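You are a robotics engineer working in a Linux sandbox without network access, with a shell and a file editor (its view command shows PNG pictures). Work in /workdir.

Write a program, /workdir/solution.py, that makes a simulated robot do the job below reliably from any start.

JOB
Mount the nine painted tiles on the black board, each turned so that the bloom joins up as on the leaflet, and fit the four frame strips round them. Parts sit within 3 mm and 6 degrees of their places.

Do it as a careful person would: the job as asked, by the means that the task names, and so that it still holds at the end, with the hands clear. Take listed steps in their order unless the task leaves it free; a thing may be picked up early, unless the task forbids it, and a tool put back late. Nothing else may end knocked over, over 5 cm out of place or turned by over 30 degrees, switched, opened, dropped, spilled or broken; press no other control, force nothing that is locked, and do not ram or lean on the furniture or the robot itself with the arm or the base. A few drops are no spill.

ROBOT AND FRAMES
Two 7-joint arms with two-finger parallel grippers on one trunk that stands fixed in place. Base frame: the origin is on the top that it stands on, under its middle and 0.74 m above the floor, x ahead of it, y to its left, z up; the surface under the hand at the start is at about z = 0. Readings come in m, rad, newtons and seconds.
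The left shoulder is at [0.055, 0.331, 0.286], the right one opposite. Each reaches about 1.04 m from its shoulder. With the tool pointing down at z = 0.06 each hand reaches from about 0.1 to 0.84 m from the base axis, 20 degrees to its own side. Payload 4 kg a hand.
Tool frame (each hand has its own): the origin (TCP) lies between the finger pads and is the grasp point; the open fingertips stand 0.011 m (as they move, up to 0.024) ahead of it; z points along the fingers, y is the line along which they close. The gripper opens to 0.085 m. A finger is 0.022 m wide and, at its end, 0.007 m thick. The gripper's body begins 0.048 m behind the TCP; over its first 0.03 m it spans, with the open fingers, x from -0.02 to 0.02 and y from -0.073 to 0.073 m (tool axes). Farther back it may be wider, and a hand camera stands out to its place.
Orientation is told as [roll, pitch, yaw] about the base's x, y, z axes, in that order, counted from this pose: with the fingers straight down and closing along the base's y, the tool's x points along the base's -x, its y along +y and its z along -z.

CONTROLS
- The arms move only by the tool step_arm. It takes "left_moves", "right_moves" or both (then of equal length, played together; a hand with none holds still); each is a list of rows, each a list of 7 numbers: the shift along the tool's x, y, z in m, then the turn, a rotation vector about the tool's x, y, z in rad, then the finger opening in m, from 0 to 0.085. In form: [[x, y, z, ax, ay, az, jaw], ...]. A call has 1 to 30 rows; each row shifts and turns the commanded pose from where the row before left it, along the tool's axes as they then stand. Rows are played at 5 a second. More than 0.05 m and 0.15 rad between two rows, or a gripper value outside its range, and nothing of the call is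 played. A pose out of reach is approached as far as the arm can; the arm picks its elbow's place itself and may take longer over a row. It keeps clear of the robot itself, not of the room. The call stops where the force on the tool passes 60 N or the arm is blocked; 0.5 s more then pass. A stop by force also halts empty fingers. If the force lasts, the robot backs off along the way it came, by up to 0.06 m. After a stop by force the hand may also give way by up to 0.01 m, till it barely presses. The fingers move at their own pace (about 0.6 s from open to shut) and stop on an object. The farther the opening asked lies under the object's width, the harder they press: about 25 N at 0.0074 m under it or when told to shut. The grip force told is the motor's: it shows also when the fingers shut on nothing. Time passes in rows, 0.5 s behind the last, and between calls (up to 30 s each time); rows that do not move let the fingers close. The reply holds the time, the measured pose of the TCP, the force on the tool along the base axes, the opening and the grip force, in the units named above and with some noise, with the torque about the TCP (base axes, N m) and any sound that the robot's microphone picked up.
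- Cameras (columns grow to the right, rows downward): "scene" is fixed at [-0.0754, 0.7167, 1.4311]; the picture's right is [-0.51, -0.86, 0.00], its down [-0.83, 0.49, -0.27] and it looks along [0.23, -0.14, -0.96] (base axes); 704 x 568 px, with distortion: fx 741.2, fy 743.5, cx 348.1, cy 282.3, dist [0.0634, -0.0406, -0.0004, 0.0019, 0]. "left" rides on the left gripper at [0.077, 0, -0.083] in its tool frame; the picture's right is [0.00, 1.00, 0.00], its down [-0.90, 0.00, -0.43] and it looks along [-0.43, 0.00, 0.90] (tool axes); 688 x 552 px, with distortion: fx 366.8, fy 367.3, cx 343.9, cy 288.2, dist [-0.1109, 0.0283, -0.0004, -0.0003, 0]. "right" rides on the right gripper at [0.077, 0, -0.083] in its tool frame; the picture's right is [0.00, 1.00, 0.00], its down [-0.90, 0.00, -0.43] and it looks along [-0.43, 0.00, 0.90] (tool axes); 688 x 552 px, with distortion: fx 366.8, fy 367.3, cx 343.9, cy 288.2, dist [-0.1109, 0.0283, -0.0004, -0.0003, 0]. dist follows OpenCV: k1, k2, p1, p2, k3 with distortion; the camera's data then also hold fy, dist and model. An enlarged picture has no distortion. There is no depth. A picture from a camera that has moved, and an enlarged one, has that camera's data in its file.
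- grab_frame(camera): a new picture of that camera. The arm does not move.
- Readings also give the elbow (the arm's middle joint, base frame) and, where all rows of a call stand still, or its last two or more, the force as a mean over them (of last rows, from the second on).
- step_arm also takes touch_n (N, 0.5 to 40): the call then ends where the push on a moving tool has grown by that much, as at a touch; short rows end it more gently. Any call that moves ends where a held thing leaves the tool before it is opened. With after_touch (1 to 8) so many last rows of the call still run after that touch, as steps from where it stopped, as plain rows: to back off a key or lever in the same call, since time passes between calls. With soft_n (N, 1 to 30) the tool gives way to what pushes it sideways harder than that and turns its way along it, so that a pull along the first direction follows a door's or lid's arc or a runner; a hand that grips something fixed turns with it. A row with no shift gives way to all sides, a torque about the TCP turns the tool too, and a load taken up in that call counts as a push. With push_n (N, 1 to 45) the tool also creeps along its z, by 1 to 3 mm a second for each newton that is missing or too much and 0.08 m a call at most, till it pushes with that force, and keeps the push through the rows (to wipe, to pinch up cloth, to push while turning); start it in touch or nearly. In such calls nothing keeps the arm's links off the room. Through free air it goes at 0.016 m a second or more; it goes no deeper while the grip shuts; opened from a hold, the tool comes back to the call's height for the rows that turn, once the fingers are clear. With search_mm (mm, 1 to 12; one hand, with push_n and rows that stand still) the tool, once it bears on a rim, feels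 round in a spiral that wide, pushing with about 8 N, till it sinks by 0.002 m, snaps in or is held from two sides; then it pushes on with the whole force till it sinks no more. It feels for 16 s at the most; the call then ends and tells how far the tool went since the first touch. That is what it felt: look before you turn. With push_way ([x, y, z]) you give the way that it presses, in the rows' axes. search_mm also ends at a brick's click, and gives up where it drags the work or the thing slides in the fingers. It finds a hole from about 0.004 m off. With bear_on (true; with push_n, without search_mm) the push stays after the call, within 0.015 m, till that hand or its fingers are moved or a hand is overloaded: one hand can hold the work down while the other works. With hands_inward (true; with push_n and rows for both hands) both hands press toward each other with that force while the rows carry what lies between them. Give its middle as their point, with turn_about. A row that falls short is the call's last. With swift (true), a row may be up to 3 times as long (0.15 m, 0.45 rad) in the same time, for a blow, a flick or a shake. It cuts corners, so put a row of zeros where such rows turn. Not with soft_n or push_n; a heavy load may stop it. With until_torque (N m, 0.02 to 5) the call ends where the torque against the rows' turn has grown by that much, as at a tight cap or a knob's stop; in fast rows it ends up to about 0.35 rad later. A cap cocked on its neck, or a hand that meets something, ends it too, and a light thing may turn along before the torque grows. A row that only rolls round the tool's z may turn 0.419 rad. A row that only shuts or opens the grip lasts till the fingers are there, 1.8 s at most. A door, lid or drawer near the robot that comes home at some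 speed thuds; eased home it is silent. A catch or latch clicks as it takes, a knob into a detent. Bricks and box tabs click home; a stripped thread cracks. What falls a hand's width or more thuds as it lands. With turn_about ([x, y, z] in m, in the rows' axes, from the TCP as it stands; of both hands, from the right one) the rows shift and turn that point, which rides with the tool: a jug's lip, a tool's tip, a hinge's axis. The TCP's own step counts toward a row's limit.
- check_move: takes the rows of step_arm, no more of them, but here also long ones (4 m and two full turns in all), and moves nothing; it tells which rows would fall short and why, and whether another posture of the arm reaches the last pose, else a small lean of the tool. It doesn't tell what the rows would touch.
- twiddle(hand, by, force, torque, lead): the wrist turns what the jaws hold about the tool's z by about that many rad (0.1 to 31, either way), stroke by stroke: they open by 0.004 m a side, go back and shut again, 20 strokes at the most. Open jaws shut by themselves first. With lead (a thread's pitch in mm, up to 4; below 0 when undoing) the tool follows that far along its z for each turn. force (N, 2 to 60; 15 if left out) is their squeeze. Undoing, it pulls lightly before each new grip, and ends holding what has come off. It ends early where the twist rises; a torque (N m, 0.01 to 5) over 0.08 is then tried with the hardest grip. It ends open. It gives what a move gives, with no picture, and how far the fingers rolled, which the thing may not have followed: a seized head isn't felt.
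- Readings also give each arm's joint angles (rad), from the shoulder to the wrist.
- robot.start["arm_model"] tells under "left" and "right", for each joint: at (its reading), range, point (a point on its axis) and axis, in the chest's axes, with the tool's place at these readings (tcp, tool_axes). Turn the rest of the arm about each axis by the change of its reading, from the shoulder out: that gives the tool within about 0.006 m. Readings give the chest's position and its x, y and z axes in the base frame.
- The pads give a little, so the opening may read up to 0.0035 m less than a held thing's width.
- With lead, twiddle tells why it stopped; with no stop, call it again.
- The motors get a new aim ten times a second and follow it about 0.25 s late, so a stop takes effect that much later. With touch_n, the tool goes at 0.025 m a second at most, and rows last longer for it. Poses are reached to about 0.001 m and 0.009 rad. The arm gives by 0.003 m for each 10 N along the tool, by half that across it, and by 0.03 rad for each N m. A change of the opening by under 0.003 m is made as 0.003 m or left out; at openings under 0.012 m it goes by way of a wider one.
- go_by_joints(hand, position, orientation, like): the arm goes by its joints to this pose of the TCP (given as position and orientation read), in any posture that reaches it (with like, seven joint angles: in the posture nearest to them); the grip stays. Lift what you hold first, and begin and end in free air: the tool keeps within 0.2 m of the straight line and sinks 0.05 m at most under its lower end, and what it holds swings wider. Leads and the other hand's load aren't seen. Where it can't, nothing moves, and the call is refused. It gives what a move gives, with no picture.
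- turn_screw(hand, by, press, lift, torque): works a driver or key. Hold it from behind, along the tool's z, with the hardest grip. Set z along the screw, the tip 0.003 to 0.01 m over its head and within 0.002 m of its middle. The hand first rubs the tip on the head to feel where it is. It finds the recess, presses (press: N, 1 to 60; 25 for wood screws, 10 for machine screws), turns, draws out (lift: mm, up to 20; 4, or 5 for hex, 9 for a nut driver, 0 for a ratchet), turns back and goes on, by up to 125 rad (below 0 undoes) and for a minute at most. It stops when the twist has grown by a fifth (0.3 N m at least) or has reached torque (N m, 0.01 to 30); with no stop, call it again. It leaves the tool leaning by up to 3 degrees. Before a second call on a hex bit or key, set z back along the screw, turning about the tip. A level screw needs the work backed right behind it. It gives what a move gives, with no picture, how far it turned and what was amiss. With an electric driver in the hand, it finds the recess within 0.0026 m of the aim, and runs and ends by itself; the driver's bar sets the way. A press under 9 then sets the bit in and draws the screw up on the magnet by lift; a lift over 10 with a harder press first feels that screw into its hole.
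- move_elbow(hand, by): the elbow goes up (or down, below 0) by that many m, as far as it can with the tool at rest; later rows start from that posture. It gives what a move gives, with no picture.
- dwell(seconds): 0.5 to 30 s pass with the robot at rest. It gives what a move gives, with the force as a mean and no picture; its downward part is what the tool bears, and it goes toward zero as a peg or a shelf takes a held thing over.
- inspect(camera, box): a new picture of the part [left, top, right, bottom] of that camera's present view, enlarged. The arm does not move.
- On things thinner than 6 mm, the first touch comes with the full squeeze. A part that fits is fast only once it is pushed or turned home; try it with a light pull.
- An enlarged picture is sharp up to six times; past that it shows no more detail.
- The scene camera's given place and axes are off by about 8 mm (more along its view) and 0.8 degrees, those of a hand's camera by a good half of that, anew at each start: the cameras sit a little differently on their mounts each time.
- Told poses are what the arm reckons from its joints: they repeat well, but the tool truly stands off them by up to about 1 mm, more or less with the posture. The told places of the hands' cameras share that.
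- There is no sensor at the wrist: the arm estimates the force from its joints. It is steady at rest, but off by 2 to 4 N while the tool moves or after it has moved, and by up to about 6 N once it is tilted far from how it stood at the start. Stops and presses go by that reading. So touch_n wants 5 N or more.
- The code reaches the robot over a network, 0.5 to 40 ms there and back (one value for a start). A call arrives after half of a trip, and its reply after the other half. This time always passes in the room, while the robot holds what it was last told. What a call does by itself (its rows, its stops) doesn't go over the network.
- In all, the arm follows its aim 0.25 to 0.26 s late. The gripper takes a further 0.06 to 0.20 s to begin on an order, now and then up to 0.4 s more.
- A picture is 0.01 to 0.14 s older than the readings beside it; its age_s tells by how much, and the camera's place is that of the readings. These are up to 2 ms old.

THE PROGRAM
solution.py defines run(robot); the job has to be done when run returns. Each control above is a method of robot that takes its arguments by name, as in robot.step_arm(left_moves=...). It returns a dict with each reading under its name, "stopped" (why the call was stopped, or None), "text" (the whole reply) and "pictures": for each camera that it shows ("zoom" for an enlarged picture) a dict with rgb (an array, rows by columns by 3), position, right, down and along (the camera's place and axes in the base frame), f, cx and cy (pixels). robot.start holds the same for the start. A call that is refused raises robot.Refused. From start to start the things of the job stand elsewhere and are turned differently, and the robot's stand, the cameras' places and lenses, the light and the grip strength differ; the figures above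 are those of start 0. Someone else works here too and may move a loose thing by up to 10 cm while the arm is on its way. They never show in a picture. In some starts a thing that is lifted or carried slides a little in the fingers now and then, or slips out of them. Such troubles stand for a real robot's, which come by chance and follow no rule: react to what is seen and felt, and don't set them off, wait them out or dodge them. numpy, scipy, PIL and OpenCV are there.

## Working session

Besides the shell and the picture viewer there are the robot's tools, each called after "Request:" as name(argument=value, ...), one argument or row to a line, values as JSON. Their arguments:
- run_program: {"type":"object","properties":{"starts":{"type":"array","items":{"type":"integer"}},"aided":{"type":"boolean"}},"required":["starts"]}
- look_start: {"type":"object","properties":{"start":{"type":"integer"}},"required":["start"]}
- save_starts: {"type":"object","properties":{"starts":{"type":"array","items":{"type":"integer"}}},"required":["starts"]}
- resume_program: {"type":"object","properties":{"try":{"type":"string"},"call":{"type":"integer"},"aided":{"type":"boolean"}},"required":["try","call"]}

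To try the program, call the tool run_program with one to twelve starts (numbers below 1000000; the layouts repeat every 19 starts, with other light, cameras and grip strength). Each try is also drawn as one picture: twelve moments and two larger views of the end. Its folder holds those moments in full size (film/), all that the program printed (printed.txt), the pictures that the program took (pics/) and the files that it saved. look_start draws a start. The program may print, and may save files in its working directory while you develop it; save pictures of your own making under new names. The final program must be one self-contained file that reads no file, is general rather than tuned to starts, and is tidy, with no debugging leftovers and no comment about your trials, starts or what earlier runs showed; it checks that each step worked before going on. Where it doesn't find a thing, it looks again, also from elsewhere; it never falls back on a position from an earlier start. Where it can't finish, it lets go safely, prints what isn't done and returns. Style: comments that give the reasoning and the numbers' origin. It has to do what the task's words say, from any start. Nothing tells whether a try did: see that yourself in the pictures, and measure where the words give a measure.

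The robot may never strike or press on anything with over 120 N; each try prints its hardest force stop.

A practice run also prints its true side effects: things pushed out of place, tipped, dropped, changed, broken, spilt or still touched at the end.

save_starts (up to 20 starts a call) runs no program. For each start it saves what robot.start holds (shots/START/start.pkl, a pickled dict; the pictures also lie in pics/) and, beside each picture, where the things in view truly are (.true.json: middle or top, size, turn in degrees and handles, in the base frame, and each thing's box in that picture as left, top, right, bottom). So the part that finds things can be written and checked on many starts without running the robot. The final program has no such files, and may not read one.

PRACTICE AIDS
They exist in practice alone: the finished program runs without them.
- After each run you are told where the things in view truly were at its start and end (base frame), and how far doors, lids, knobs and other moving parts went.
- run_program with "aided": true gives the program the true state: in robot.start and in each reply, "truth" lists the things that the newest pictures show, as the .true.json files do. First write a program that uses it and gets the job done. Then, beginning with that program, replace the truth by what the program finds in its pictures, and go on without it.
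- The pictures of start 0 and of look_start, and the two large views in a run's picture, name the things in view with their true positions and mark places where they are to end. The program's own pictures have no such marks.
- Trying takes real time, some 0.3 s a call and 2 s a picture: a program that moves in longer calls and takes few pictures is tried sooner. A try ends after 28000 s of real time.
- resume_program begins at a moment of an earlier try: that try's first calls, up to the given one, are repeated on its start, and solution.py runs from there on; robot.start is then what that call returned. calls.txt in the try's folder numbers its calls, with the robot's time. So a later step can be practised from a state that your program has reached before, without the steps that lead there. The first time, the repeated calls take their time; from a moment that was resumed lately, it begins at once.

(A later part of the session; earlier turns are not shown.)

```bash
cd /workdir && cat src/b_vision.py
```

```text
# ---------------------------------------------------------------- pictures

def blur(image, sigma):
    return cv2.GaussianBlur(image, (0, 0), sigma)


def camera_pose(picture):
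    pose = np.eye(4)
    pose[:3, :3] = Rotation.from_matrix(np.c_[picture["right"], picture["down"], picture["along"]]).as_matrix()
    pose[:3, 3] = picture["position"]
    return pose


class View:
    """A hand camera's picture, free of distortion, with the pose that it was taken from."""

    def __init__(self, picture, arm):
        self.arm, self.told, self.f = arm, camera_pose(picture), picture["f"]
        self.zoom = self.f / arm.lens["f"]
        self.centre = np.array([picture["cx"], picture["cy"]]) - 0.5  # told from a pixel's corner
        rgb = picture["rgb"]
        self.free = np.ones(rgb.shape[:2], np.uint8)
        if "dist" in picture:
            lens = np.array([[self.f, 0, self.centre[0]], [0, picture["fy"], self.centre[1]], [0, 0, 1]])
            border = 40  # straightening a barrel lens pushes the picture's rim outward
            self.centre = self.centre + border
            plain = np.array([[self.f, 0, self.centre[0]], [0, self.f, self.centre[1]], [0, 0, 1]])
            size = (rgb.shape[1] + 2 * border, rgb.shape[0] + 2 * border)
            maps = cv2.initUndistortRectifyMap(lens, np.asarray(picture["dist"]), None, plain, size, cv2.CV_32FC1)
            rgb = cv2.remap(rgb, *maps, cv2.INTER_CUBIC, borderMode=cv2.BORDER_REPLICATE)
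            self.free = cv2.remap(self.free, *maps, cv2.INTER_NEAREST)
        self.rgb = rgb
        margin = 0.001 if arm.calibrated else 0.005  # the told mount is some 5 mm off
        for low, high in finger_boxes(arm.opening):
            box = corners(np.subtract(low, margin), np.add(high, margin))
            self.free = self.without(apply(self.tool, box))

    @property
    def pose(self):
        return self.told @ self.arm.correction

    @property
    def tool(self):
        """The tool's pose at the moment of the picture, finer than the readings give it."""
        return self.told @ inverse(MOUNT)

    def pixels(self, in_camera):
        return in_camera[..., :2] / np.maximum(in_camera[..., 2:], 0.005) * self.f + self.centre

    def project(self, points):
        return self.pixels(apply(inverse(self.pose), points))

    def at_height(self, pixels, z):
        """Where the rays through some pixels come down to the height(s) z."""
        pose = self.pose
        rays = np.c_[(np.asarray(pixels, float) - self.centre) / self.f, np.ones(len(pixels))] @ pose[:3, :3].T
        return pose[:3, 3] + rays * ((z - pose[2, 3]) / np.minimum(rays[:, 2], -0.01))[:, None]

    def without(self, *solids):
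        """The mask of usable pixels, less those that some solids cover."""
        free = self.free.copy()
        for solid in solids:
            hull = cv2.convexHull(np.clip(self.project(solid), -2e4, 2e4).astype(np.int32))
            cv2.fillConvexPoly(free, hull, 0)
        return free

    def shows(self, points):
        """The share of some points that lie in the usable picture."""
        return sample(self.free, self.project(points)[None], nearest=True).mean()

    def channel(self, name):
        """A grey picture in which one kind of thing is high and its surroundings are low."""
        red, green, blue = cv2.split(blur(self.rgb.astype(np.float32), 0.7))
        most, least = np.maximum(np.maximum(red, green), blue), np.minimum(np.minimum(red, green), blue)
        if name == "dark":
            return -most / max(np.median(most[self.free > 0]), 60.0)
        if name == "colour":
            return (most - least) / (most + 20)
        if name in ("no blue", "no green"):  # oak print and black lack blue, purple and black lack green
            return -(blue if name == "no blue" else green) / 150
        if name in ("light wood", "socket"):
            return self.channel("dark") * np.clip(self.channel("warm") / 0.35, 0, 1) * (1 if name == "socket" else -1)
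        if name == "warm":  # oak has 0.4 of the light round it; a pixel's own light would shift dark edges
            light = blur(cv2.dilate(red + blue, np.ones((7, 7))), 2)
            return np.clip((red - blue) / (light + 20) / 0.4, -0.1, 1)
        # In oak, green lies 0.6 of the way from blue to red, unlike in red or yellow paint.
        hue = np.exp(-((green - blue) / np.maximum(red - blue, 5) - 0.6) ** 2 / 0.06)
        return np.clip((red - blue) / (red + blue + 20) / 0.4, -0.1, 1) * (hue if name == "oak" else 1)


def sample(image, pixels, nearest=False):
    pixels = np.clip(pixels, -1e4, 1e4).astype(np.float32)
    return cv2.remap(image, pixels[..., 0], pixels[..., 1], cv2.INTER_NEAREST if nearest else cv2.INTER_LINEAR)


def plane_grid(half, spacing):
    """x and y of a square grid round the origin; x grows with the columns, y with the rows."""
    steps = np.arange(-round(half / spacing), round(half / spacing) + 1) * spacing
    return np.meshgrid(steps, steps)


def scan(view, image, z, shape, half, yaws, spacing, count):
    """The best few (score, pose) of a flat shape at height z anywhere in a picture.

    shape(x, y) gives two masks: where the image should be high and where it should be low.
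    The score is the difference of the two means, taken in a map of the table from above.
    """
    middle = view.at_height([view.centre - (0, 0.2 * view.f)], z)[0]
    x, y = plane_grid(min(0.5, 1.3 * np.linalg.norm(middle - view.pose[:3, 3])), spacing)
    x, y = x + middle[0], y + middle[1]
    pixels = view.project(np.stack([x, y, np.full_like(x, z)], -1))
    seen = sample(view.free, pixels, nearest=True) > 0
    if not seen.any():
        return []
    top = sample(image, pixels)
    top = np.where(seen, top - np.median(top[seen]), 0).astype(np.float32)  # unseen counts as table
    u, v = plane_grid(half, spacing)
    best, best_yaw = np.full(top.shape, -np.inf), np.zeros(top.shape)
    for yaw in yaws:
        high, low = shape(u * np.cos(yaw) + v * np.sin(yaw), v * np.cos(yaw) - u * np.sin(yaw))
        score = cv2.filter2D(top, -1, (high / high.sum() - low / low.sum()).astype(np.float32),
                             borderType=cv2.BORDER_CONSTANT)
        best_yaw[score > best] = yaw
        best = np.maximum(best, score)
    found = []
    for _ in range(count):
        at = np.unravel_index(best.argmax(), best.shape)
        found.append((best[at], rigid(x[at], y[at], 0, best_yaw[at])))
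        high, _ = shape(*apply(inverse(found[-1][1]), np.stack([x, y, 0 * x], -1))[..., :2].transpose(2, 0, 1))
        hull = cv2.convexHull(cv2.findNonZero(high.astype(np.uint8)))
        best[cv2.dilate(cv2.fillConvexPoly(np.zeros(top.shape, np.uint8), hull, 1), np.ones((5, 5))) > 0] = -np.inf
    return found


# ---------------------------------------------------------------- fitting outlines

def gauss_newton(residual, x, spread, noise, steps, scale=np.inf):
    """Least squares with a prior x = 0 +- spread; a spread of 0 fixes that number.

    Residuals well beyond `scale` are outliers and lose their weight.
    """
    free = np.flatnonzero(spread)
    x, prior = x.copy(), 1 / np.asarray(spread, float)[free] ** 2
    for _ in range(steps):
        r = residual(x)
        slopes = np.array([(residual(x + 1e-4 * np.eye(len(x))[i]) - r) / 1e-4 for i in free])
        weighted = slopes / (1 + (r / scale) ** 2) / noise ** 2
        x[free] -= np.linalg.solve(weighted @ slopes.T + np.diag(prior), weighted @ r + prior * x[free])
    return x


def outline_edges(view, image, free, solid, to_camera, reach, foot):
    """Looks across a convex solid's outline for the place where the image falls off.

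    Returns points on the solid's edges, their outward normals in the picture, the pixels found
    and which of them are real edges. Stretches that are hidden, out of view or below `foot` are left out.
    """
    pixels = view.pixels(apply(to_camera, solid))
    hull = cv2.convexHull(np.clip(pixels, -1e4, 1e4).astype(np.float32), returnPoints=False)[:, 0]
    points, normals = [], []
    for i, j in zip(hull, np.roll(hull, -1)):
        along = pixels[j] - pixels[i]
        length = max(np.linalg.norm(along), 1e-6)
        count = int(np.clip(length / (5 * view.zoom), 1, 60))
        points.append(solid[i] + np.outer((np.arange(count) + 0.5) / count, solid[j] - solid[i]))
        normals.append(np.tile([along[1] / length, -along[0] / length], (count, 1)))
    points, normals = np.concatenate(points), np.concatenate(normals)
    step = 0.5 * max(1.0, view.zoom / 2)
    offsets = np.arange(-round(reach / step) - 3, round(reach / step) + 4) * step
    lines = view.pixels(apply(to_camera, points))[:, None] + offsets[:, None] * normals[:, None]
    seen = sample(free, lines, nearest=True).all(1) & (points[:, 2] > foot)
    if not seen.any():
        return points[seen], normals[seen], normals[seen], seen[seen]
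    points, normals, lines = points[seen], normals[seen], lines[seen]
    profile = sample(image, lines)
    fall, offsets = profile[:, :-4] - profile[:, 4:], offsets[3:-3]
    before, top, after = fall[:, :-2], fall[:, 1:-1], fall[:, 2:]
    peaks = (top > 0.06) & (top >= before) & (top >= after)  # grain stays under 0.06 in all channels
    best = np.arange(len(top)), (peaks * top * (1 - 0.4 * (offsets / reach) ** 2)).argmax(1)  # nearer ones count more
    offset = offsets[best[1]] + step * 0.5 * (before - after)[best] / np.minimum((before - 2 * top + after)[best], -1e-6)
    return points, normals, lines[:, lines.shape[1] // 2] + offset[:, None] * normals, peaks[best]


def fit_outlines(views, groups, locate, spread, reaches, covers=()):
    """Moves a model till its outlines lie on the edges in some pictures.

    groups: (channel, solids). locate(view, x) is the model's pose in that camera for the unknowns
    x, whose prior is 0 +- spread. Each round looks for edges within the next of `reaches` (in m),
    but not where `covers` hide the model. Blur makes an outline seem a little wider or narrower,
    so each group's swelling is an unknown too.
    Returns x and, for each group, how many outline points are in view and how many of them fit.
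    """
    size = len(spread)
    x, spread = np.zeros(size + len(groups)), np.r_[spread, [1.0] * len(groups)]
    images = [[view.channel(name) for name, _ in groups] for view in views]
    masks = [view.without(*covers) for view in views]
    for reach in reaches:
        edges = []
        for view, channels, free in zip(views, images, masks):
            to_camera = locate(view, x[:size])
            for g, (name, solids) in enumerate(groups):
                foot = 0.001 if name == "dark" else -np.inf  # a dark thing's foot merges with its shadow
                depths = [max(apply(to_camera, solid.mean(0))[2], 0.08) for solid in solids]
                found = [outline_edges(view, channels[g], free, solid, to_camera, max(reach * view.f / depth, 3), foot)
                         for solid, depth in zip(solids, depths)]
                edges.append((view, g, *map(np.concatenate, zip(*found))))
        group = np.concatenate([np.full(len(edge[2]), edge[1]) for edge in edges])
        real = np.concatenate([edge[5] for edge in edges])

        def misses(x):  # in pixels of the plain picture
            return np.concatenate([
                (((view.pixels(apply(locate(view, x[:size]), points)) - pixels) * normals).sum(1) + x[size + g])
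                / view.zoom for view, g, points, normals, pixels, _ in edges])

        if real.sum() >= 10:
            # Neighbouring points share their errors: all together count as about 20 of 0.3 px.
            x = gauss_newton(lambda x: misses(x)[real], x, spread, 0.3 * np.sqrt(real.sum() / 20), 4,
                             scale=max(0.5, 300 * reach))
    fits = real & (abs(misses(x)) < (1.0 if len(views) == 1 else 1.5))  # the arm's poses agree to 1 mm only
    return x[:size], np.bincount(group, minlength=len(groups)), np.bincount(group[fits], minlength=len(groups))


def fit_pose(views, groups, pose, spread, reaches, covers=()):
    """fit_outlines for a thing's pose; the spread is along the thing's own axes."""
    to_camera = {view: inverse(view.pose) @ pose for view in views}
    x, seen, fits = fit_outlines(views, groups, lambda view, x: to_camera[view] @ rigid(*x), spread, reaches, covers)
    return pose @ rigid(*x), seen, fits


FLAT = (0.02, 0.02, 0, 0.2, 0, 0)  # the spread of a thing that lies flat at a known height
FREE = (0.02, 0.02, 0.02, 0.2, 0.2, 0.2)
WIDE, NARROW = (0.008, 0.005, 0.003, 0.0015, 0.0015), (0.003, 0.0015, 0.0015)
BOARD_OUTLINES = [("dark", [SLAB]), ("warm", PEGS), ("warm", DOWELS)]


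# ---------------------------------------------------------------- finding the things

def board_guesses(view):
    """Dark between the nine cells and along the rim; lighter on the cells, bare or tiled, and round it."""
    def shape(x, y):
        out = np.maximum(abs(x), abs(y))
        off_cell = np.maximum(abs(x - nearest_turn(0, x, PITCH)), abs(y - nearest_turn(0, y, PITCH)))
        cell = (off_cell < PEG / 2) & (out < 1.5 * PITCH)
        dark = (out < BOARD / 2) & ((off_cell > TILE[0] / 2) | (out > 1.5 * PITCH))
        return dark, cell | ((out > BOARD / 2) & (out < BOARD / 2 + 0.008))
    return scan(view, view.channel("dark"), BOARD_TOP + 0.004, shape, 0.19, np.radians(np.arange(0, 90, 3)), 0.004, 2)


def strip_guesses(view):
    """A band of oak with something else on both sides and beyond its ends."""
    def shape(x, y):
        band = (abs(x) < 0.11) & (abs(y) < 0.009)
        beside = (abs(x) < 0.11) & (abs(abs(y) - 0.021) < 0.004)
        return band, beside | ((abs(abs(x) - 0.135) < 0.015) & (abs(y) < 0.009))
    return scan(view, view.channel("oak"), 0.75 * STRIP[2], shape, 0.152, np.radians(np.arange(0, 180, 3)), 0.004, 6)


def find_disc(view):
    """(quality, pose) of the clock face: a dark or coloured ring, not oak, with a round outline."""
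    def shape(x, y):
        radius = np.hypot(x, y)
        return abs(radius - DISC_RADIUS + 0.012) < 0.011, abs(radius - DISC_RADIUS - 0.008) < 0.007
    image = view.channel("colour") - view.channel("oak").clip(0) + view.channel("dark")
    for _, guess in scan(view, image, DISC_TOP, shape, 0.11, [0.0], 0.004, 1):
        rim = [("no green", [circle(DISC_RADIUS, DISC_TOP, count=64)])]
        pose, seen, fits = fit_pose([view], rim, guess, (0.02, 0.02, 0.002, 0, 0, 0), WIDE)
        if seen[0] >= 40 and fits[0] >= 0.75 * seen[0]:
            return fits[0], pose
    return 0, None


def quads(mask, least):
    """The corners of each four-cornered patch or hole in a mask that has at least so many pixels."""
    mask = cv2.morphologyEx(mask.astype(np.uint8), cv2.MORPH_OPEN, np.ones((2, 2)))
    for contour in cv2.findContours(mask, cv2.RETR_LIST, cv2.CHAIN_APPROX_SIMPLE)[0]:
        hull = cv2.convexHull(contour)
        if cv2.contourArea(contour) >= max(least, 0.9 * cv2.contourArea(hull)):
            quad = cv2.approxPolyDP(hull, 0.03 * cv2.arcLength(hull, True), True)[:, 0]
            if len(quad) == 4:
                yield quad


def underside_guesses(view):
    """The poses that a tile would have if a patch of light wood were its underside, or a hole in one its socket."""
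    wood = view.channel("light wood")
    for level, side in itertools.product((0.5, 0.7, 0.9, 1.1), (TILE[0], SOCKET)):
        for quad in quads(wood > level, 200):
            rays = (quad - view.centre) / view.f
            _, turns, shifts, _ = cv2.solvePnPGeneric(square(side, 0)[[0, 1, 3, 2]], rays, np.eye(3), None, flags=cv2.SOLVEPNP_IPPE)
            for turn, shift in zip(turns, shifts):  # a small square looks much alike under two tilts
                face = np.r_[np.c_[cv2.Rodrigues(turn)[0], shift], [(0, 0, 0, 1)]]
                pose = view.pose @ face @ rigid(roll=np.pi * (face[:3, 2] @ face[:3, 3] < 0)) @ rigid(z=TILE[2] / 2)
                if -0.015 < pose[2, 3] < 0.075:
                    yield pose


PANEL_CORNERS = np.array([(-1, -1, 0), (-1, 1, 0), (1, 1, 0), (1, -1, 0)]) * PANEL / 2
PANEL_ON_CARD = rigid(0, 0, PANEL_HEIGHT, roll=QUARTER - CARD_LEAN)


def find_panel(view):
    """The pose of the leaflet's view FROM ABOVE (x right, y up the card), or None.

    Of all four-cornered patches of ink only this one is a square of the right size when its
    corners are set at the heights that they have on the leaning card.
    """
    model = apply(PANEL_ON_CARD, PANEL_CORNERS)
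    flat, best = model[:, :2] @ (1, 1j), (0.004, None)
    for level in (60, 85, 110, 135):
        for quad, shift in itertools.product(quads(view.rgb[..., 2] < level, 900), range(4)):
            seen = view.at_height(np.roll(quad, shift, 0), model[:, 2])[:, :2] @ (1, 1j)
            yaw = np.angle(np.vdot(flat, seen - seen.mean()))
            miss = abs(seen - seen.mean() - flat * np.exp(1j * yaw)).max()
            pose = rigid(seen.mean().real, seen.mean().imag, 0, yaw) @ PANEL_ON_CARD
            if miss < best[0] and is_framed(view, pose):
                best = (miss, pose)
    return best[1]


def is_framed(view, panel):
    """Whether a panel shows oak all round and colour in its nine cells."""
    scale = PANEL / BOARD
    frame = np.concatenate([apply(place, [(x, 0, 0) for x in (-0.04, 0, 0.04)]) for place in STRIP_PLACES])
    cells = np.array([(x + 0.01, y + 0.01, 0) for x, y in CELLS])
    warm, colour = (sample(view.channel(name), view.project(apply(panel, points * (scale, scale, 0)))[None])
                    for name, points in (("tan", frame), ("colour", cells)))
    return np.mean(warm > 0.5) > 0.8 and np.median(colour) > 0.4


# ---------------------------------------------------------------- the tiles' paintings

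SAMPLES = 48  # a painting is compared on 48 x 48 points ...
PAINTED = 0.048  # ... over its inner 48 mm, as the leaflet draws lines along the tiles' edges


def cut_out(view, rgb, top, side=PAINTED):
    """The picture of a square in the xy plane of the pose `top`, and which points of it are seen."""
    quad = view.project(apply(top, np.array([(-1, -1, 0), (1, -1, 0), (1, 1, 0), (-1, 1, 0)]) * side / 2))
    size = 2 * SAMPLES
    warp = cv2.getPerspectiveTransform(np.float32([(0, 0), (size, 0), (size, size), (0, size)]) - 0.5, np.float32(quad))
    fine = cv2.warpPerspective(rgb, warp, (size, size), flags=cv2.INTER_LINEAR | cv2.WARP_INVERSE_MAP)
    return cv2.resize(fine, (SAMPLES, SAMPLES), interpolation=cv2.INTER_AREA)


def pattern(patch, sigma):
    """A patch's lines at one scale, evened out in contrast. The glaze's sheen is white, so grey is taken out."""
    colour = patch - patch.mean(2, keepdims=True)
    lines = blur(colour, sigma) - blur(colour, 3 * sigma)
    return lines / np.sqrt(blur((lines ** 2).mean(2), 4 * sigma) + 9.0)[..., None]  # 3 levels are grain


def unit(rows):
    rows = rows - rows.mean(-1, keepdims=True)
    return rows / (np.linalg.norm(rows, axis=-1, keepdims=True) + 1e-6)


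TILE_TOP = rigid(z=TILE[2] / 2)


def fit_painting(views, painting, pose, spread):
    """Moves a tile till its painting matches some pictures, from coarse to fine: (pose, mean correlation)."""
    images, x = [view.rgb.astype(np.float32) for view in views], np.zeros(6)
    for sigma in (3.0, 1.5, 0.8):
        wanted = unit(pattern(painting, sigma).ravel())

        def misses(x):
            patches = [cut_out(view, rgb, pose @ TILE_TOP @ rigid(*x)) for view, rgb in zip(views, images)]
            return np.concatenate([unit(pattern(patch, sigma).ravel()) - wanted for patch in patches])

        x = gauss_newton(misses, x, spread, 0.05, 5)
    return pose @ TILE_TOP @ rigid(*x) @ inverse(TILE_TOP), 1 - (misses(x) ** 2).sum() / (2 * len(views))


class Bloom:
    """The nine paintings, cut from an enlarged picture of the leaflet's view FROM ABOVE."""

    YAWS = np.radians(np.arange(0, 360, 10))
    SPACING = 0.0025

    def __init__(self, view, panel):
        scale, rgb = PANEL / BOARD, view.rgb.astype(np.float32)
        self.paintings = [cut_out(view, rgb, panel @ rigid(x * scale, y * scale), PAINTED * scale) for x, y in CELLS]
        # For a first guess, each painting's inner disc is kept coarsely, in every turn.
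        x, y = plane_grid(PAINTED / 2, self.SPACING)
        self.disc = np.hypot(x, y) < PAINTED / 2
        turned = np.exp(-1j * self.YAWS)[:, None] * (x + 1j * y)[self.disc]
        pixels = (np.stack([turned.real, turned.imag], -1) / PAINTED * SAMPLES + (SAMPLES - 1) / 2).clip(0, SAMPLES - 1)
        self.discs = np.array([unit(sample(blur(p, 1.5), pixels).reshape(len(self.YAWS), -1)) for p in self.paintings])

    def guesses(self, view):
        """(correlation, tile number, pose) for each patch of colour that is a tile's size."""
        def shape(x, y):
            return np.hypot(x, y) < 0.022, abs(np.hypot(x, y) - 0.045) < 0.008

        found, reach, rgb = [], 6, view.rgb.astype(np.float32)
        x, y = plane_grid(PAINTED / 2 + reach * self.SPACING, self.SPACING)
        for score, spot in scan(view, view.channel("colour"), TILE[2], shape, 0.056, [0.0], 0.004, 20):
            if score < 0.05:
                break
            smooth = blur(rgb, 0.001 * view.f / np.linalg.norm(spot[:3, 3] - view.pose[:3, 3]))
            top = sample(smooth, view.project(apply(spot, np.stack([x, y, np.full_like(x, TILE[2])], -1))))
            windows = np.lib.stride_tricks.sliding_window_view(top, self.disc.shape, (0, 1))
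            match = unit(windows.transpose(0, 1, 3, 4, 2)[:, :, self.disc].reshape(*windows.shape[:2], -1))
            match = np.tensordot(self.discs, match, (2, 2))
            number = match.max((1, 2, 3)).argmax()
            for _ in range(2):  # the best turn, and the best that is well apart from it
                turn, row, column = np.unravel_index(match[number].argmax(), match[number].shape)
                pose = spot @ rigid((column - reach) * self.SPACING, (row - reach) * self.SPACING, TILE[2] / 2, self.YAWS[turn])
                found.append((match[number, turn, row, column], number, pose))
                match[number, (turn + np.arange(-3, 4)) % len(self.YAWS)] = -1
        return sorted(found, key=lambda guess: -guess[0])
```

```bash
cd /workdir && cat src/c_arm.py src/d_world.py | head -c 29000
```

```text
# ---------------------------------------------------------------- the arms

HIGH = 0.33  # at this height a hand passes over the leaflet, the tallest thing on the table


class Trouble(Exception):
    """A step did not work out; the hand has to let go and look again."""


def raised(pose, by):
    return rigid(z=by) @ pose


def subdivided(path, shift, turn):
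    """The poses (six numbers) that follow a path's first one in steps of at most shift and turn."""
    steps = []
    for a, b in zip(path, path[1:]):
        count = int(np.ceil(max(np.linalg.norm((b - a)[:3]) / shift, abs(b - a)[3:].sum() / turn, 1e-6)))
        steps += [a + (b - a) * (k + 1) / count for k in range(count)]
    return steps


def tool_pose(six):
    return rigid(*six) @ DOWN


class Arm:
    """One arm with its hand and camera. Its paths are lists of six numbers, with the yaw unwound."""

    UPPER, FORE, HAND, SHOULDER = 0.42, 0.314, 0.309, 0.286  # link lengths and height in arm_model

    def __init__(self, robot, name):
        self.robot, self.name, self.side = robot, name, 1 if name == "left" else -1
        self.base = np.array(robot.start["arm_model"][name]["point"][0][:2])
        self.jaw, self.correction, self.calibrated = OPEN, np.eye(4), False
        self.lens, self.offset = robot.start["pictures"][name], np.zeros(3)
        self.read(robot.start)
        self.align(View(self.lens, self), 1)
        self.aim = self.at  # the pose that the arm has been told to hold; rows start from there

    def read(self, reply):
        self.joints, self.opening = reply[self.name + "_joint angles"], reply[self.name + "_opening"]
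        self.at = np.r_[reply[self.name + "_position"] + self.offset, reply[self.name + "_orientation"][::-1]]
        # The wrist's two rolls add up to zero when the camera is on the side away from the arm's base.
        twist = self.joints[4] + self.joints[6]
        self.at[3] = nearest_turn(self.at[3], self.bearing(self.at) + np.pi - self.side * twist)

    @property
    def tool(self):
        return tool_pose(self.at)

    @property
    def flipped(self):
        """Whether the shoulder or the wrist is bent the other way, which leaves the joints little range."""
        return min(self.joints[1], self.joints[5]) < 0

    def align(self, view, share):
        """The TCP's readings stand off the camera's by a steady 1 mm or so; the camera's count."""
        change = share * (view.tool[:3, 3] - self.at[:3])
        self.offset, self.at = self.offset + change, self.at + np.r_[change, 0, 0, 0]

    def look(self):
        view = View(self.robot.grab_frame(camera=self.name)["pictures"][self.name], self)
        self.align(view, 0.2)
        return view

    def wrist(self, tool):
        return apply(tool, (0, 0, -self.HAND)) - (*self.base, self.SHOULDER)

    def bearing(self, six):
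        x, y, _ = self.wrist(tool_pose(six))
        return np.arctan2(y, x)

    def six(self, tool, near=None):
        """A pose's numbers, with the yaw next to another pose's or else within the last joint's range."""
        six = numbers(tool @ DOWN)
        six[3] = nearest_turn(six[3], self.bearing(six) + np.pi if near is None else near[3])
        return six

    def ease(self, tool):
        """How well a pose suits the arm with its elbow up: about the angle that is left to the nearest limit.

        The limits lie a little inside the joints' ranges. They also rule out the two postures where the
        arm would flip over: an upright upper arm, and a tool that leans outward as far as the forearm.
        """
        wrist = self.wrist(tool)
        span, out = np.linalg.norm(wrist), np.hypot(*wrist[:2])
        lift = np.arccos(np.clip((self.UPPER ** 2 + span ** 2 - self.FORE ** 2) / (2 * self.UPPER * span), -1, 1))
        rise = np.arctan2(wrist[2], out) + lift
        # Directions in the arm's upright plane, as outward + i upward.
        forearm = (complex(out, wrist[2]) - self.UPPER * np.exp(1j * rise)) / self.FORE
        bend = forearm * complex(tool[:2, 2] @ wrist[:2] / out, -tool[2, 2])
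        return min(4 * (span - 0.255), 10 * (0.715 - span), QUARTER - 0.1 - rise, bend.real - np.cos(1.95), bend.imag - 0.1)

    def reaches(self, tool):
        return self.ease(tool) > 0

    def outpost(self, bearing, radius, pitch=0.0, yaw=None):
        """A high pose at a bearing toward the arm's own side; without a yaw, the camera looks nearly outward."""
        bearing *= self.side
        x, y = self.base + radius * np.array([np.cos(bearing), np.sin(bearing)])
        return tool_pose((x, y, HIGH, bearing + self.side * 0.35 if yaw is None else yaw, pitch, 0))

    def viewpoint(self, point, distance, yaw, pitch):
        """The pose that shows a point in the middle of the picture's part above the fingers."""
        turned = tool_pose((0, 0, 0, yaw, pitch, 0))
        return rigid(*(point - apply(turned @ MOUNT, (0, -0.15 * distance, distance)))) @ turned

    def ways(self, start, end, level):
        """Paths between two poses that keep above a level: straight, or swinging round the base."""
        first, last = start.copy(), end.copy()
        first[2], last[2] = max(start[2], level), max(end[2], level)
        yield [start, first, last, end]
        spokes = [complex(*(pose[:2] - self.base)) for pose in (first, last)]
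        for radius in (None, 0.40, 0.33, 0.50):
            count = int(abs(np.angle(spokes[1]) - np.angle(spokes[0])) / 0.4) + 2
            swing = np.linspace(first, last, count)
            arc = (radius or np.linspace(*np.abs(spokes), count)) * np.exp(1j * np.linspace(*np.angle(spokes), count))
            swing[:, :2] = self.base + np.c_[arc.real, arc.imag]
            yield [start, first, *swing, last, end]

    def rows(self, path, shift, turn):
        tools = [tool_pose(six) for six in [self.aim] + subdivided([self.aim, *path], shift, turn)]
        steps = [inverse(a) @ b for a, b in zip(tools, tools[1:])]
        return [[*step[:3, 3].tolist(), *Rotation.from_matrix(step[:3, :3]).as_rotvec().tolist(), float(self.jaw)]
                for step in steps]

    def can_follow(self, path):
        """Asks the robot about a path, or about as much of it as check_move takes (30 rows, 4 m, two turns)."""
        rows = np.array([row for row in self.rows(path, 1.0, 1.5) if np.abs(row[:6]).max() > 1e-5][:30]).reshape(-1, 7)
        used = np.cumsum(np.linalg.norm(rows[:, :6].reshape(-1, 2, 3), axis=2), axis=0)
        rows = rows[(used < (3.9, 12.0)).all(1)].tolist()
        return not rows or "fall short" not in self.robot.check_move(**{self.name + "_moves": rows})["text"]

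    def play(self, path, shift=0.03, rest=1, **options):
        """Plays a path and some rows at rest; tells why they were stopped, if they were."""
        rows = self.rows(path, shift, 0.13) + [[0] * 6 + [float(self.jaw)]] * rest
        for first in range(0, len(rows), 30):
            try:
                reply = self.robot.step_arm(**{self.name + "_moves": rows[first:first + 30]}, **options)
            except self.robot.Refused as refusal:
                self.aim = self.at
                raise Trouble(f"the {self.name} arm refused to move: {refusal}") from refusal
            self.read(reply)
            if reply["stopped"]:
                self.aim = self.at
                return reply["stopped"]
        self.aim = path[-1] if path else self.aim
        return None

    def follow(self, path, shift=0.03):
        """Moves through free air and comes to rest, so that a picture taken next is sharp."""
        stopped = self.play(path, shift)
        for _ in range(3):
            if not stopped and apart(self.tool, tool_pose(self.aim))[0] > 0.002:
                stopped = self.play([])  # a swinging elbow holds the tool back for a while
        distance, angle = apart(self.tool, tool_pose(path[-1]))
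        if stopped or distance > 0.008 or angle > 0.05:
            self.aim = self.at
            raise Trouble(f"the {self.name} arm did not arrive: {stopped or 'it fell short'}")
        # The joints stick by about 0.4 mm and 4 mrad at random. A larger error means that the aim is
        # not known, as after a stop; making up for a smaller one in full would only rock the tool.
        error = self.at - self.aim
        self.aim = self.aim + error * np.where(abs(error) > [0.0015] * 3 + [0.006] * 3, 1, [0.5] * 3 + [0] * 3)

    def unwind(self, bearing):
        """Goes to an outpost by the joints, into the plain posture; False if the robot finds no way."""
        six = self.six(self.outpost(bearing, 0.44))
        try:
            self.read(self.robot.go_by_joints(hand=self.name, position=six[:3].tolist(),
                                              orientation=[0, 0, float(nearest_turn(six[3], 0))],
                                              like=[-bearing, 0.25, 0, 1.5, 0, 1.3, np.pi - 0.35]))
        except self.robot.Refused:
            return False
        self.aim = self.at
        return True

    def settle(self, tool):
        """Comes down onto a pose in short steps, each of which makes up for the last one's error."""
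        for z in (0.009, 0.006, 0.003, 0):
            self.follow([self.six(raised(tool, z), self.at)], 0.012)

    def lower_to(self, tool):
        """Creeps down to a pose, and tells if it stopped at a touch; 8 N is twice the force reading's drift."""
        return self.play([self.six(tool, self.at)], 0.005, rest=0, touch_n=8)

    def feel(self):
        """Feels round in a spiral for the hole or peg that the held part has missed, and presses it home."""
        self.play([], rest=2, push_n=8, search_mm=3, push_way=(-self.tool[2, :3]).tolist())
        self.aim = self.at

    def rise(self, by):
        self.follow([self.at + (0, 0, by, 0, 0, 0)], 0.012)

    @property
    def grips(self):
        """Whether something keeps the jaws from closing as far as they were told."""
        return self.opening > self.jaw + 0.004

    def holds(self, width):
        """Whether that is a part of this width; the pads give by up to 3.5 mm."""
        return self.grips and abs(self.opening - width) <= 0.0035

    def set_jaw(self, opening):
        self.jaw = opening
        self.play([], rest=2)
# ---------------------------------------------------------------- what is known of the table

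TILE_FACE = lattice((-0.022, -0.022, 0), (0.022, 0.022, 0), 0.008)
HALF_TURN = rigid(yaw=np.pi)
LEVELS = (0, 0.012, 0.024, 0.036)  # a fallen part lies on the table, the board, its pegs or what is mounted


@dataclass(eq=False)
class Part:
    """What tiles and strips have in common.

    Each kind gives its body, its guide (the height of the peg or dowels that it goes on), its sockets
    (the openings in its underside), its forms (the ways to lie that look much alike) and its measure.
    """

    name: str
    places: list  # where on the board it may go
    pose: np.ndarray = None  # None while it is not known
    place: int = None  # which of its places it has been seen seated in
    toppled: int = 0  # quarter turns away from upright, a tile's about y and a strip's about x; its pose's z stays up
    sure: bool = False  # whether its pose is better known than one more picture could tell
    heading: tuple = (0, 0, 0)  # its x axis when it was last measured or held
    mishaps: tuple = ()  # the moves that went wrong with it
    put_off: int = 0  # how often no move was found for it

    @property
    def is_tile(self):
        return isinstance(self, Tile)

    @property
    def size(self):
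        return np.ptp(self.body, axis=0)

    @property
    def width(self):
        return self.size[1]

    @property
    def lies_low(self):
        """Whether it lies flat on the table, rather than on other things."""
        return self.pose[2, 3] < self.size[2] / 2 + 0.003

    def held_by(self, tool, grasp):
        self.pose = tool @ inverse(grasp)
        self.heading = self.pose[:3, 0]

    def on_level(self, view, level):
        """Its pose, moved along a picture's line of sight till it lies on a level."""
        middle = view.at_height(view.project(self.pose[None, :3, 3]), level + self.size[2] / 2)[0]
        return rigid(*middle, *numbers(self.pose)[3:])

    def locate(self, views, covers, fallen):
        """(quality, a copy of it) as some pictures show it near its pose; quality 0 if it is not there.

        A fallen part may lie on any level and lean in any way. Any other has kept its height.
        """
        found, views = [(0, self)], [view for view in views if self.is_shown(view)]
        for bonus, form in self.forms(fallen) if views else []:
            for start in [form.on_level(views[0], level) for level in LEVELS] if fallen else [form.pose]:
                quality, pose = form.measure(views, start, FREE if fallen else FLAT, covers)
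                if pose[2, 3] > form.size[2] / 2 - 0.006 and pose[2, 2] > 0.65:  # not sunk, nor rolled into another form
                    found.append((quality * bonus, replace(form, pose=pose)))
        return max(found, key=lambda entry: entry[0])

    def grasp_in(self, view, grasp):
        """A grasp as a picture of the held part shows it now.

        Between the pads a part can only slide, and turn about the line along which they close.
        """
        across = abs(grasp[1, 1]) > 0.5
        spread = (0.01, 0.001, 0.01, 0.01, 0.2, 0.01) if across else (0.001, 0.01, 0.01, 0.01, 0.01, 0.2)
        for down, along in itertools.product((0, 0.005, 0.01), (0, 0.006, -0.006)):
            guess = rigid(z=-down) @ view.tool @ rigid(along) @ inverse(grasp)
            quality, pose = self.measure([view], guess, spread, ())
            if quality:
                return inverse(pose) @ view.tool
        return grasp


@dataclass(eq=False)
class Tile(Part):
    painting: np.ndarray = None

    guide, sockets = PEG_TOP - BOARD_TOP, [(0, 0, -TILE[2] / 2)]

    @property
    def body(self):
        return apply(rigid(pitch=self.toppled * QUARTER), TILE_BODY)

    def forms(self, fallen):
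        return [(1, self)]

    def laid(self, pose):
        """A copy of it in a pose whose z may point up, aside or down."""
        pose = pose @ rigid(pitch=self.toppled * QUARTER)
        toppled = round(np.arccos(np.clip(pose[2, 2], -1, 1)) / QUARTER)
        poses = [pose @ rigid(yaw=k * QUARTER, pitch=-toppled * QUARTER) for k in range(4)]
        return replace(self, toppled=toppled, pose=max(poses, key=lambda upright: upright[2, 2]))

    @property
    def face(self):
        """The side that it is told by: the painting, or else the underside."""
        return rigid(pitch=self.toppled * QUARTER + np.pi * bool(self.toppled)) @ TILE_TOP

    def is_shown(self, view):
        face = self.pose @ self.face
        camera = apply(inverse(face), view.pose[:3, 3])
        return camera[2] > 0.3 * np.linalg.norm(camera) and view.shows(apply(face, TILE_FACE)) > 0.9

    def measure(self, views, pose, spread, covers):
        """(quality, pose) from some pictures, starting at a guess; quality 0 if it is not there."""
        if self.toppled:
            outlines = [(name, [apply(self.face, square(side, 0))]) for name, side in (("light wood", TILE[0]), ("socket", SOCKET))]
            pose, seen, fits = fit_pose(views, outlines, pose, spread, WIDE, covers)
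            match = np.prod(fits / np.maximum(seen, (20, 10)))
            return match * (match > 0.8), pose  # other wood reaches 0.7
        pose, match = fit_painting(views, self.painting, pose, spread)
        # Other things match by up to 0.4. The finest lines are lost from afar, and between pictures.
        close = len(views) == 1 and apart(views[0].pose, pose)[0] < 0.35
        return match * (match > (0.7 if close else 0.55)), pose

    def study(self, view):
        """A close picture gives the painting more truly than the leaflet, unless the glaze shines."""
        if not self.sure and self.measure([view], self.pose, FLAT, ())[0] > 0.9:
            self.painting = cut_out(view, view.rgb.astype(np.float32), self.pose @ TILE_TOP)


class Strip(Part):
    guide, sockets = DOWEL_TOP - BOARD_TOP, [(x, 0, -STRIP[2] / 2) for x in (-DOWEL_ALONG, DOWEL_ALONG)]

    @property
    def body(self):
        return apply(rigid(roll=self.toppled * QUARTER), STRIP_BODY)

    def forms(self, fallen):
        """(bonus, form). Only the mitres tell which way round it lies, and a frame hides them.

        On its side it looks the same both ways round, so it is taken to have kept its heading.
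        """
        kept, turned = sorted((self.pose, self.pose @ HALF_TURN), key=lambda pose: -pose[:3, 0] @ self.heading)
        forms = [(1.02, replace(self, pose=kept, toppled=0))]
        if fallen or self.lies_low:
            forms += [(1, replace(self, pose=turned, toppled=0))]
        return forms + [(1, replace(self, pose=kept, toppled=side)) for side in (1, -1) if fallen]

    def is_shown(self, view):
        return view.shows(apply(self.pose, lattice(-STRIP / 2, STRIP / 2, 0.03))) > 0.2

    def measure(self, views, pose, spread, covers):
        """As for a tile. "tan" also shows a side in deep shade, but it spreads over the black board."""
        if len(views) == 1:  # which hardly tells the roll
            return self.fit(views, "warm", pose, (*spread[:5], min(spread[5], 0.03)), covers)
        return max((self.fit(views, channel, pose @ rigid(roll=roll), spread, covers)
                    for channel in ("warm", "tan") for roll in (0, 0.5, -0.5)), key=lambda entry: entry[0])

    def fit(self, views, channel, pose, spread, covers):
        """The holes prove its place along its length; a toppled strip has none on top."""
        outlines = [(channel, [self.body]), ("dark", [hole + (0, 0, self.size[2] / 2) for hole in HOLES])]
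        for _ in range(3):
            pose, seen, fits = fit_pose(views, outlines, pose, spread, WIDE, covers)
            outline, holes = fits / np.maximum(seen, (65, 12))  # a hole has 16 points; too little in view is no proof
            if outline < 0.6:
                break
            if outline * holes > 0.45:  # other wood reaches 0.35
                return fits.sum() * (not self.toppled), pose
            slid = self.slid(views[0], pose, covers)
            if apart(slid, pose)[0] < 0.005:
                return fits[0] * bool(self.toppled and outline > 0.75 and seen[1] >= 8), pose
            pose = slid
        return 0, pose

    def slid(self, view, pose, covers):
        """A pose, shifted along the strip's length to where it best covers the oak in view."""
        top = pose @ rigid(z=self.size[2] / 2)
        along, shifts = np.arange(-0.22, 0.22, 0.001), np.arange(-0.08, 0.08, 0.001)
        line = view.project(apply(top, np.outer(along, (1, 0, 0))))[None]
        oak = (sample(view.channel("warm"), line)[0] / 0.4 - 1).clip(-1, 1)
        ends = apply(inverse(top), view.at_height(view.project(apply(pose, self.body)), top[2, 3]))[:, 0]
        x = along - shifts[:, None]
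        wood = (x > ends.min()) & (x < ends.max()) & (abs(abs(x) - DOWEL_ALONG) >= HOLE_RADIUS * (not self.toppled))
        covered = wood @ (oak * sample(view.without(*covers), line, nearest=True)[0])
        return pose @ rigid(shifts[(covered - abs(shifts)).argmax()])


def overlap(a, b):
    """The share of one part that another covers from above, less the 3 mm that each pose may be off."""
    outlines = [cv2.convexHull(np.float32(apply(part.pose, part.body - 0.003 * np.sign(part.body))[:, :2]) * 1000)
                for part in (a, b)]
    return cv2.intersectConvexConvex(*outlines)[0] / cv2.contourArea(outlines[0])


class Obstacles:
    """Things in the way, as balls: rows of x, y, z and radius."""

    FAR = 0.02  # wider gaps than this need not be told apart

    def __init__(self, clouds):
        self.balls = np.concatenate([np.c_[points, np.full(len(points), radius)] for points, radius in clouds])

    def gap(self, pose, boxes):
        low, high = np.transpose(boxes, (1, 0, 2))
        local, radii = (self.balls[:, :3] - pose[:3, 3]) @ pose[:3, :3], self.balls[:, 3:]
        near = ((local > low.min(0) - radii - self.FAR) & (local < high.max(0) + radii + self.FAR)).all(1)
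        out = np.maximum(low - local[near, None], local[near, None] - high)
        gaps = np.linalg.norm(out.clip(0), axis=2) + out.max(2).clip(None, 0) - radii[near]
        return gaps.min(initial=self.FAR)

    def room(self, tool, opening, held=None):
        """How far the hand is from everything, the table included. held: (size, pose in the tool's frame)."""
        fingers = finger_boxes(opening)
        low, high = np.transpose(fingers + WRIST_BOXES, (1, 0, 2))
        lowest = tool[2, 3] + np.minimum(low * tool[2, :3], high * tool[2, :3]).sum(1).min()
        room = min(lowest, self.gap(tool, fingers), self.gap(tool, WRIST_BOXES) - 0.003)  # the wrist is known less well
        return room if held is None else min(room, self.gap(tool @ held[1], [(-held[0] / 2, held[0] / 2)]))


class World:
    def __init__(self, arms):
        self.posts = [(*arm.base, 0.055) for arm in arms] + [(0, 0, 0.06)]  # the arms' columns and the mast
        self.board = self.panel = self.disc = self.bloom = self.table = None
        self.parts = []

    def learn(self, bloom):
        self.bloom = bloom
        self.parts = [Tile(f"the tile for row {k // 3 + 1}, column {k % 3 + 1}", [TILE_PLACES[k]], painting=painting)
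                      for k, painting in enumerate(bloom.paintings)]
        self.parts += [Strip(f"frame strip {k + 1}", STRIP_PLACES) for k in range(4)]

    def others(self, part=None):
        return [other for other in self.parts if other is not part and other.pose is not None]

    def loose(self):
        return [part for part in self.parts if part.place is None]

    def map_table(self):
        """Lists the spots that are surely on the table: those that lie among the things seen on it."""
        known = np.concatenate([apply(part.pose, part.body) for part in self.others()] + [apply(self.board, SLAB)])[:, :2]
        hull = cv2.convexHull(np.float32(known))
        self.table = [spot for spot in lattice(known.min(0), known.max(0), 0.025)
                      if cv2.pointPolygonTest(hull, spot.tolist(), True) > 0.03]

    def free_places(self, part):
        taken = [other.place for other in self.others(part) if other.places is part.places]
        return [k for k in range(len(part.places)) if k not in taken]

    def covers(self, part=None, fallen=False):
        """The solids that may hide something in a picture, but for one part. What falls lies over the mounted tiles."""
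        solids = [apply(other.pose, other.body) for other in self.others(part)
                  if not (fallen and other.is_tile and other.place is not None)]
        return solids + ([] if self.disc is None else [apply(self.disc, circle(DISC_RADIUS + 0.002, DISC_BOTTOM, DISC_TOP))])

    def obstacles(self, part=None):
        clouds = [(lattice((x, y, 0), (x, y, 0.32), 0.02), radius) for x, y, radius in self.posts]
        clouds += [(apply(other.pose, lattice(-other.size / 2, other.size / 2, 0.005)), 0) for other in self.others(part)]
        card = lattice((-CARD_WIDTH / 2, -0.07, 0), (CARD_WIDTH / 2, CARD_LENGTH - 0.06, 0), 0.015)
        if self.panel is not None:
            clouds.append((apply(self.panel, card - (PANEL_RIGHT, 0, 0)), 0.012))
        if self.board is not None:
            clouds += [(apply(self.board, lattice(solid.min(0), solid.max(0), 0.006)), 0) for solid in [SLAB] + PEGS]
            clouds += [(apply(self.board, solid), 0) for solid in DOWELS]
        if self.disc is not None:
            face = np.concatenate([circle(r, 0.048, count=int(1000 * r) + 1) for r in np.arange(0, DISC_RADIUS, 0.0058)])
            rest = lattice((-REST / 2, -REST / 2, 0), (REST / 2, REST / 2, DISC_BOTTOM), 0.008)
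            beyond = rigid(0.22, -0.225, yaw=-QUARTER) @ PANEL_ON_CARD  # that kit's leaflet stands behind it
            spot = rigid(*self.disc[:2, 3])
            clouds += [(apply(spot, face), 0.006), (apply(spot, rest), 0.005), (apply(spot @ beyond, card), 0.012)]
        return Obstacles(clouds)

    def set_board(self, pose):
        self.board = pose
        for part in self.parts:
            if part.place is not None:
                part.pose = pose @ part.places[part.place]

    def board_outlines(self):
        """The board's outlines that are still bare; inside a full frame, the frame's instead."""
        mounted = [(part.size, inverse(part.places[part.place])) for part in self.parts if part.place is not None]
        pegs, dowels = ([solid for solid in solids
                         if not any((abs(apply(into, solid.mean(0))) < size / 2).all() for size, into in mounted)]
                        for solids in (PEGS, DOWELS))
        groups = [("dark", [SLAB]), ("warm", pegs), ("warm", dowels)]
        return [group for group in groups if group[1]] if dowels else [("warm", [square(BOARD, BOARD_TOP, DOWEL_TOP)])]

    def measure_board(self, view, reaches=NARROW):
        """Brings the board up to date; False if the picture shows that it is not there."""
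        outlines = self.board_outlines()
        pose, seen, fits = fit_pose([view], outlines, self.board, (0.003, 0.003, 0, 0.0015, 0, 0), reaches,
                                    self.covers() if len(outlines) > 1 else ())
        if fits.sum() >= max(14, 0.55 * seen.sum()):  # a dowel alone has 16 points or more
            self.set_board(pose)
            return True
        return seen.sum() < 25

    def find_board(self, views):
        """Looks for the board anywhere, and keeps the turn that it had, or that of the leaflet."""
        found = []
        for view in views:
            for score, guess in board_guesses(view):
                if score > 0.2:
                    pose, seen, fits = fit_pose([view], BOARD_OUTLINES, guess, FLAT, WIDE)
                    if fits[0] >= max(40, 0.5 * seen[0]):
                        found.append((score, pose))
        if not found:
            return False
        x, y, _, yaw, _, _ = numbers(max(found, key=lambda entry: entry[0])[1])
        before = self.panel if self.board is None else self.board
        self.set_board(rigid(x, y, 0, nearest_turn(yaw, numbers(before)[3], QUARTER)))
        return True

    def find_disc(self, views):
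        self.disc = max(map(find_disc, views), key=lambda entry: entry[0])[1]

    def guesses(self, view, tiles, strips, fallen):
        """(a part as it might lie, the parts that it may be) for all in a picture that looks like some parts."""
        for likeness, number, pose in self.bloom.guesses(view) if tiles else []:
            if likeness > 0.4 and (tile := self.parts[number]) in tiles:
                yield replace(tile, pose=pose, toppled=0), [tile]
        for pose in underside_guesses(view) if tiles and fallen else []:
            if (tile := replace(tiles[0], toppled=0).laid(pose)).toppled:
                yield tile, tiles
        for score, pose in strip_guesses(view) if strips else []:
            if score > 0.2:
                yield replace(strips[0], pose=raised(pose, STRIP[2] / 2), toppled=0), strips

    def find_parts(self, views, wanted, fallen):
        """Looks for some parts anywhere in some pictures; the surest sightings claim their spots first."""
        for part in wanted:
            part.pose, part.place, part.sure = None, None, False
        tiles, strips = [part for part in wanted if part.is_tile], [part for part in wanted if not part.is_tile]
        found, covers = [], self.covers(fallen=fallen)
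        for view in views:
            for guess, parts in self.guesses(view, tiles, strips, fallen):
                quality, seen = guess.locate([view], covers, fallen)
                if quality:
                    found.append(((bool(seen.toppled), not view.arm.calibrated, -quality), seen, parts))
        for _, seen, parts in sorted(found, key=lambda entry: entry[0]):
            part = next((part for part in parts if part.pose is None), None)
            if part and not any(seen.is_tile == other.is_tile and overlap(seen, other) > 0.2 and abs(seen.pose[2, 3] - other.pose[2, 3]) < 0.012 for other in self.others()):
                part.pose, part.toppled = seen.pose, seen.toppled

    def track(self, views, part, fallen=False):
        """Measures a part again where it was; False if it is not seen there."""
        quality, seen = part.locate(views, self.covers(part, fallen), fallen)
        part.pose, part.toppled, part.heading = seen.pose, seen.toppled, seen.pose[:3, 0]
        return bool(quality)

    def check_seat(self, part):
        """Notes the place that a part is seated in, if any: within four fifths of the job's limits."""
        part.place = None
        for k in self.free_places(part):
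            x, y, z, yaw, pitch, roll = numbers(inverse(self.board @ part.places[k]) @ part.pose)
            if np.hypot(x, y) < 0.0024 and abs(z) < 0.003 and abs(yaw) < 0.084 and n
```

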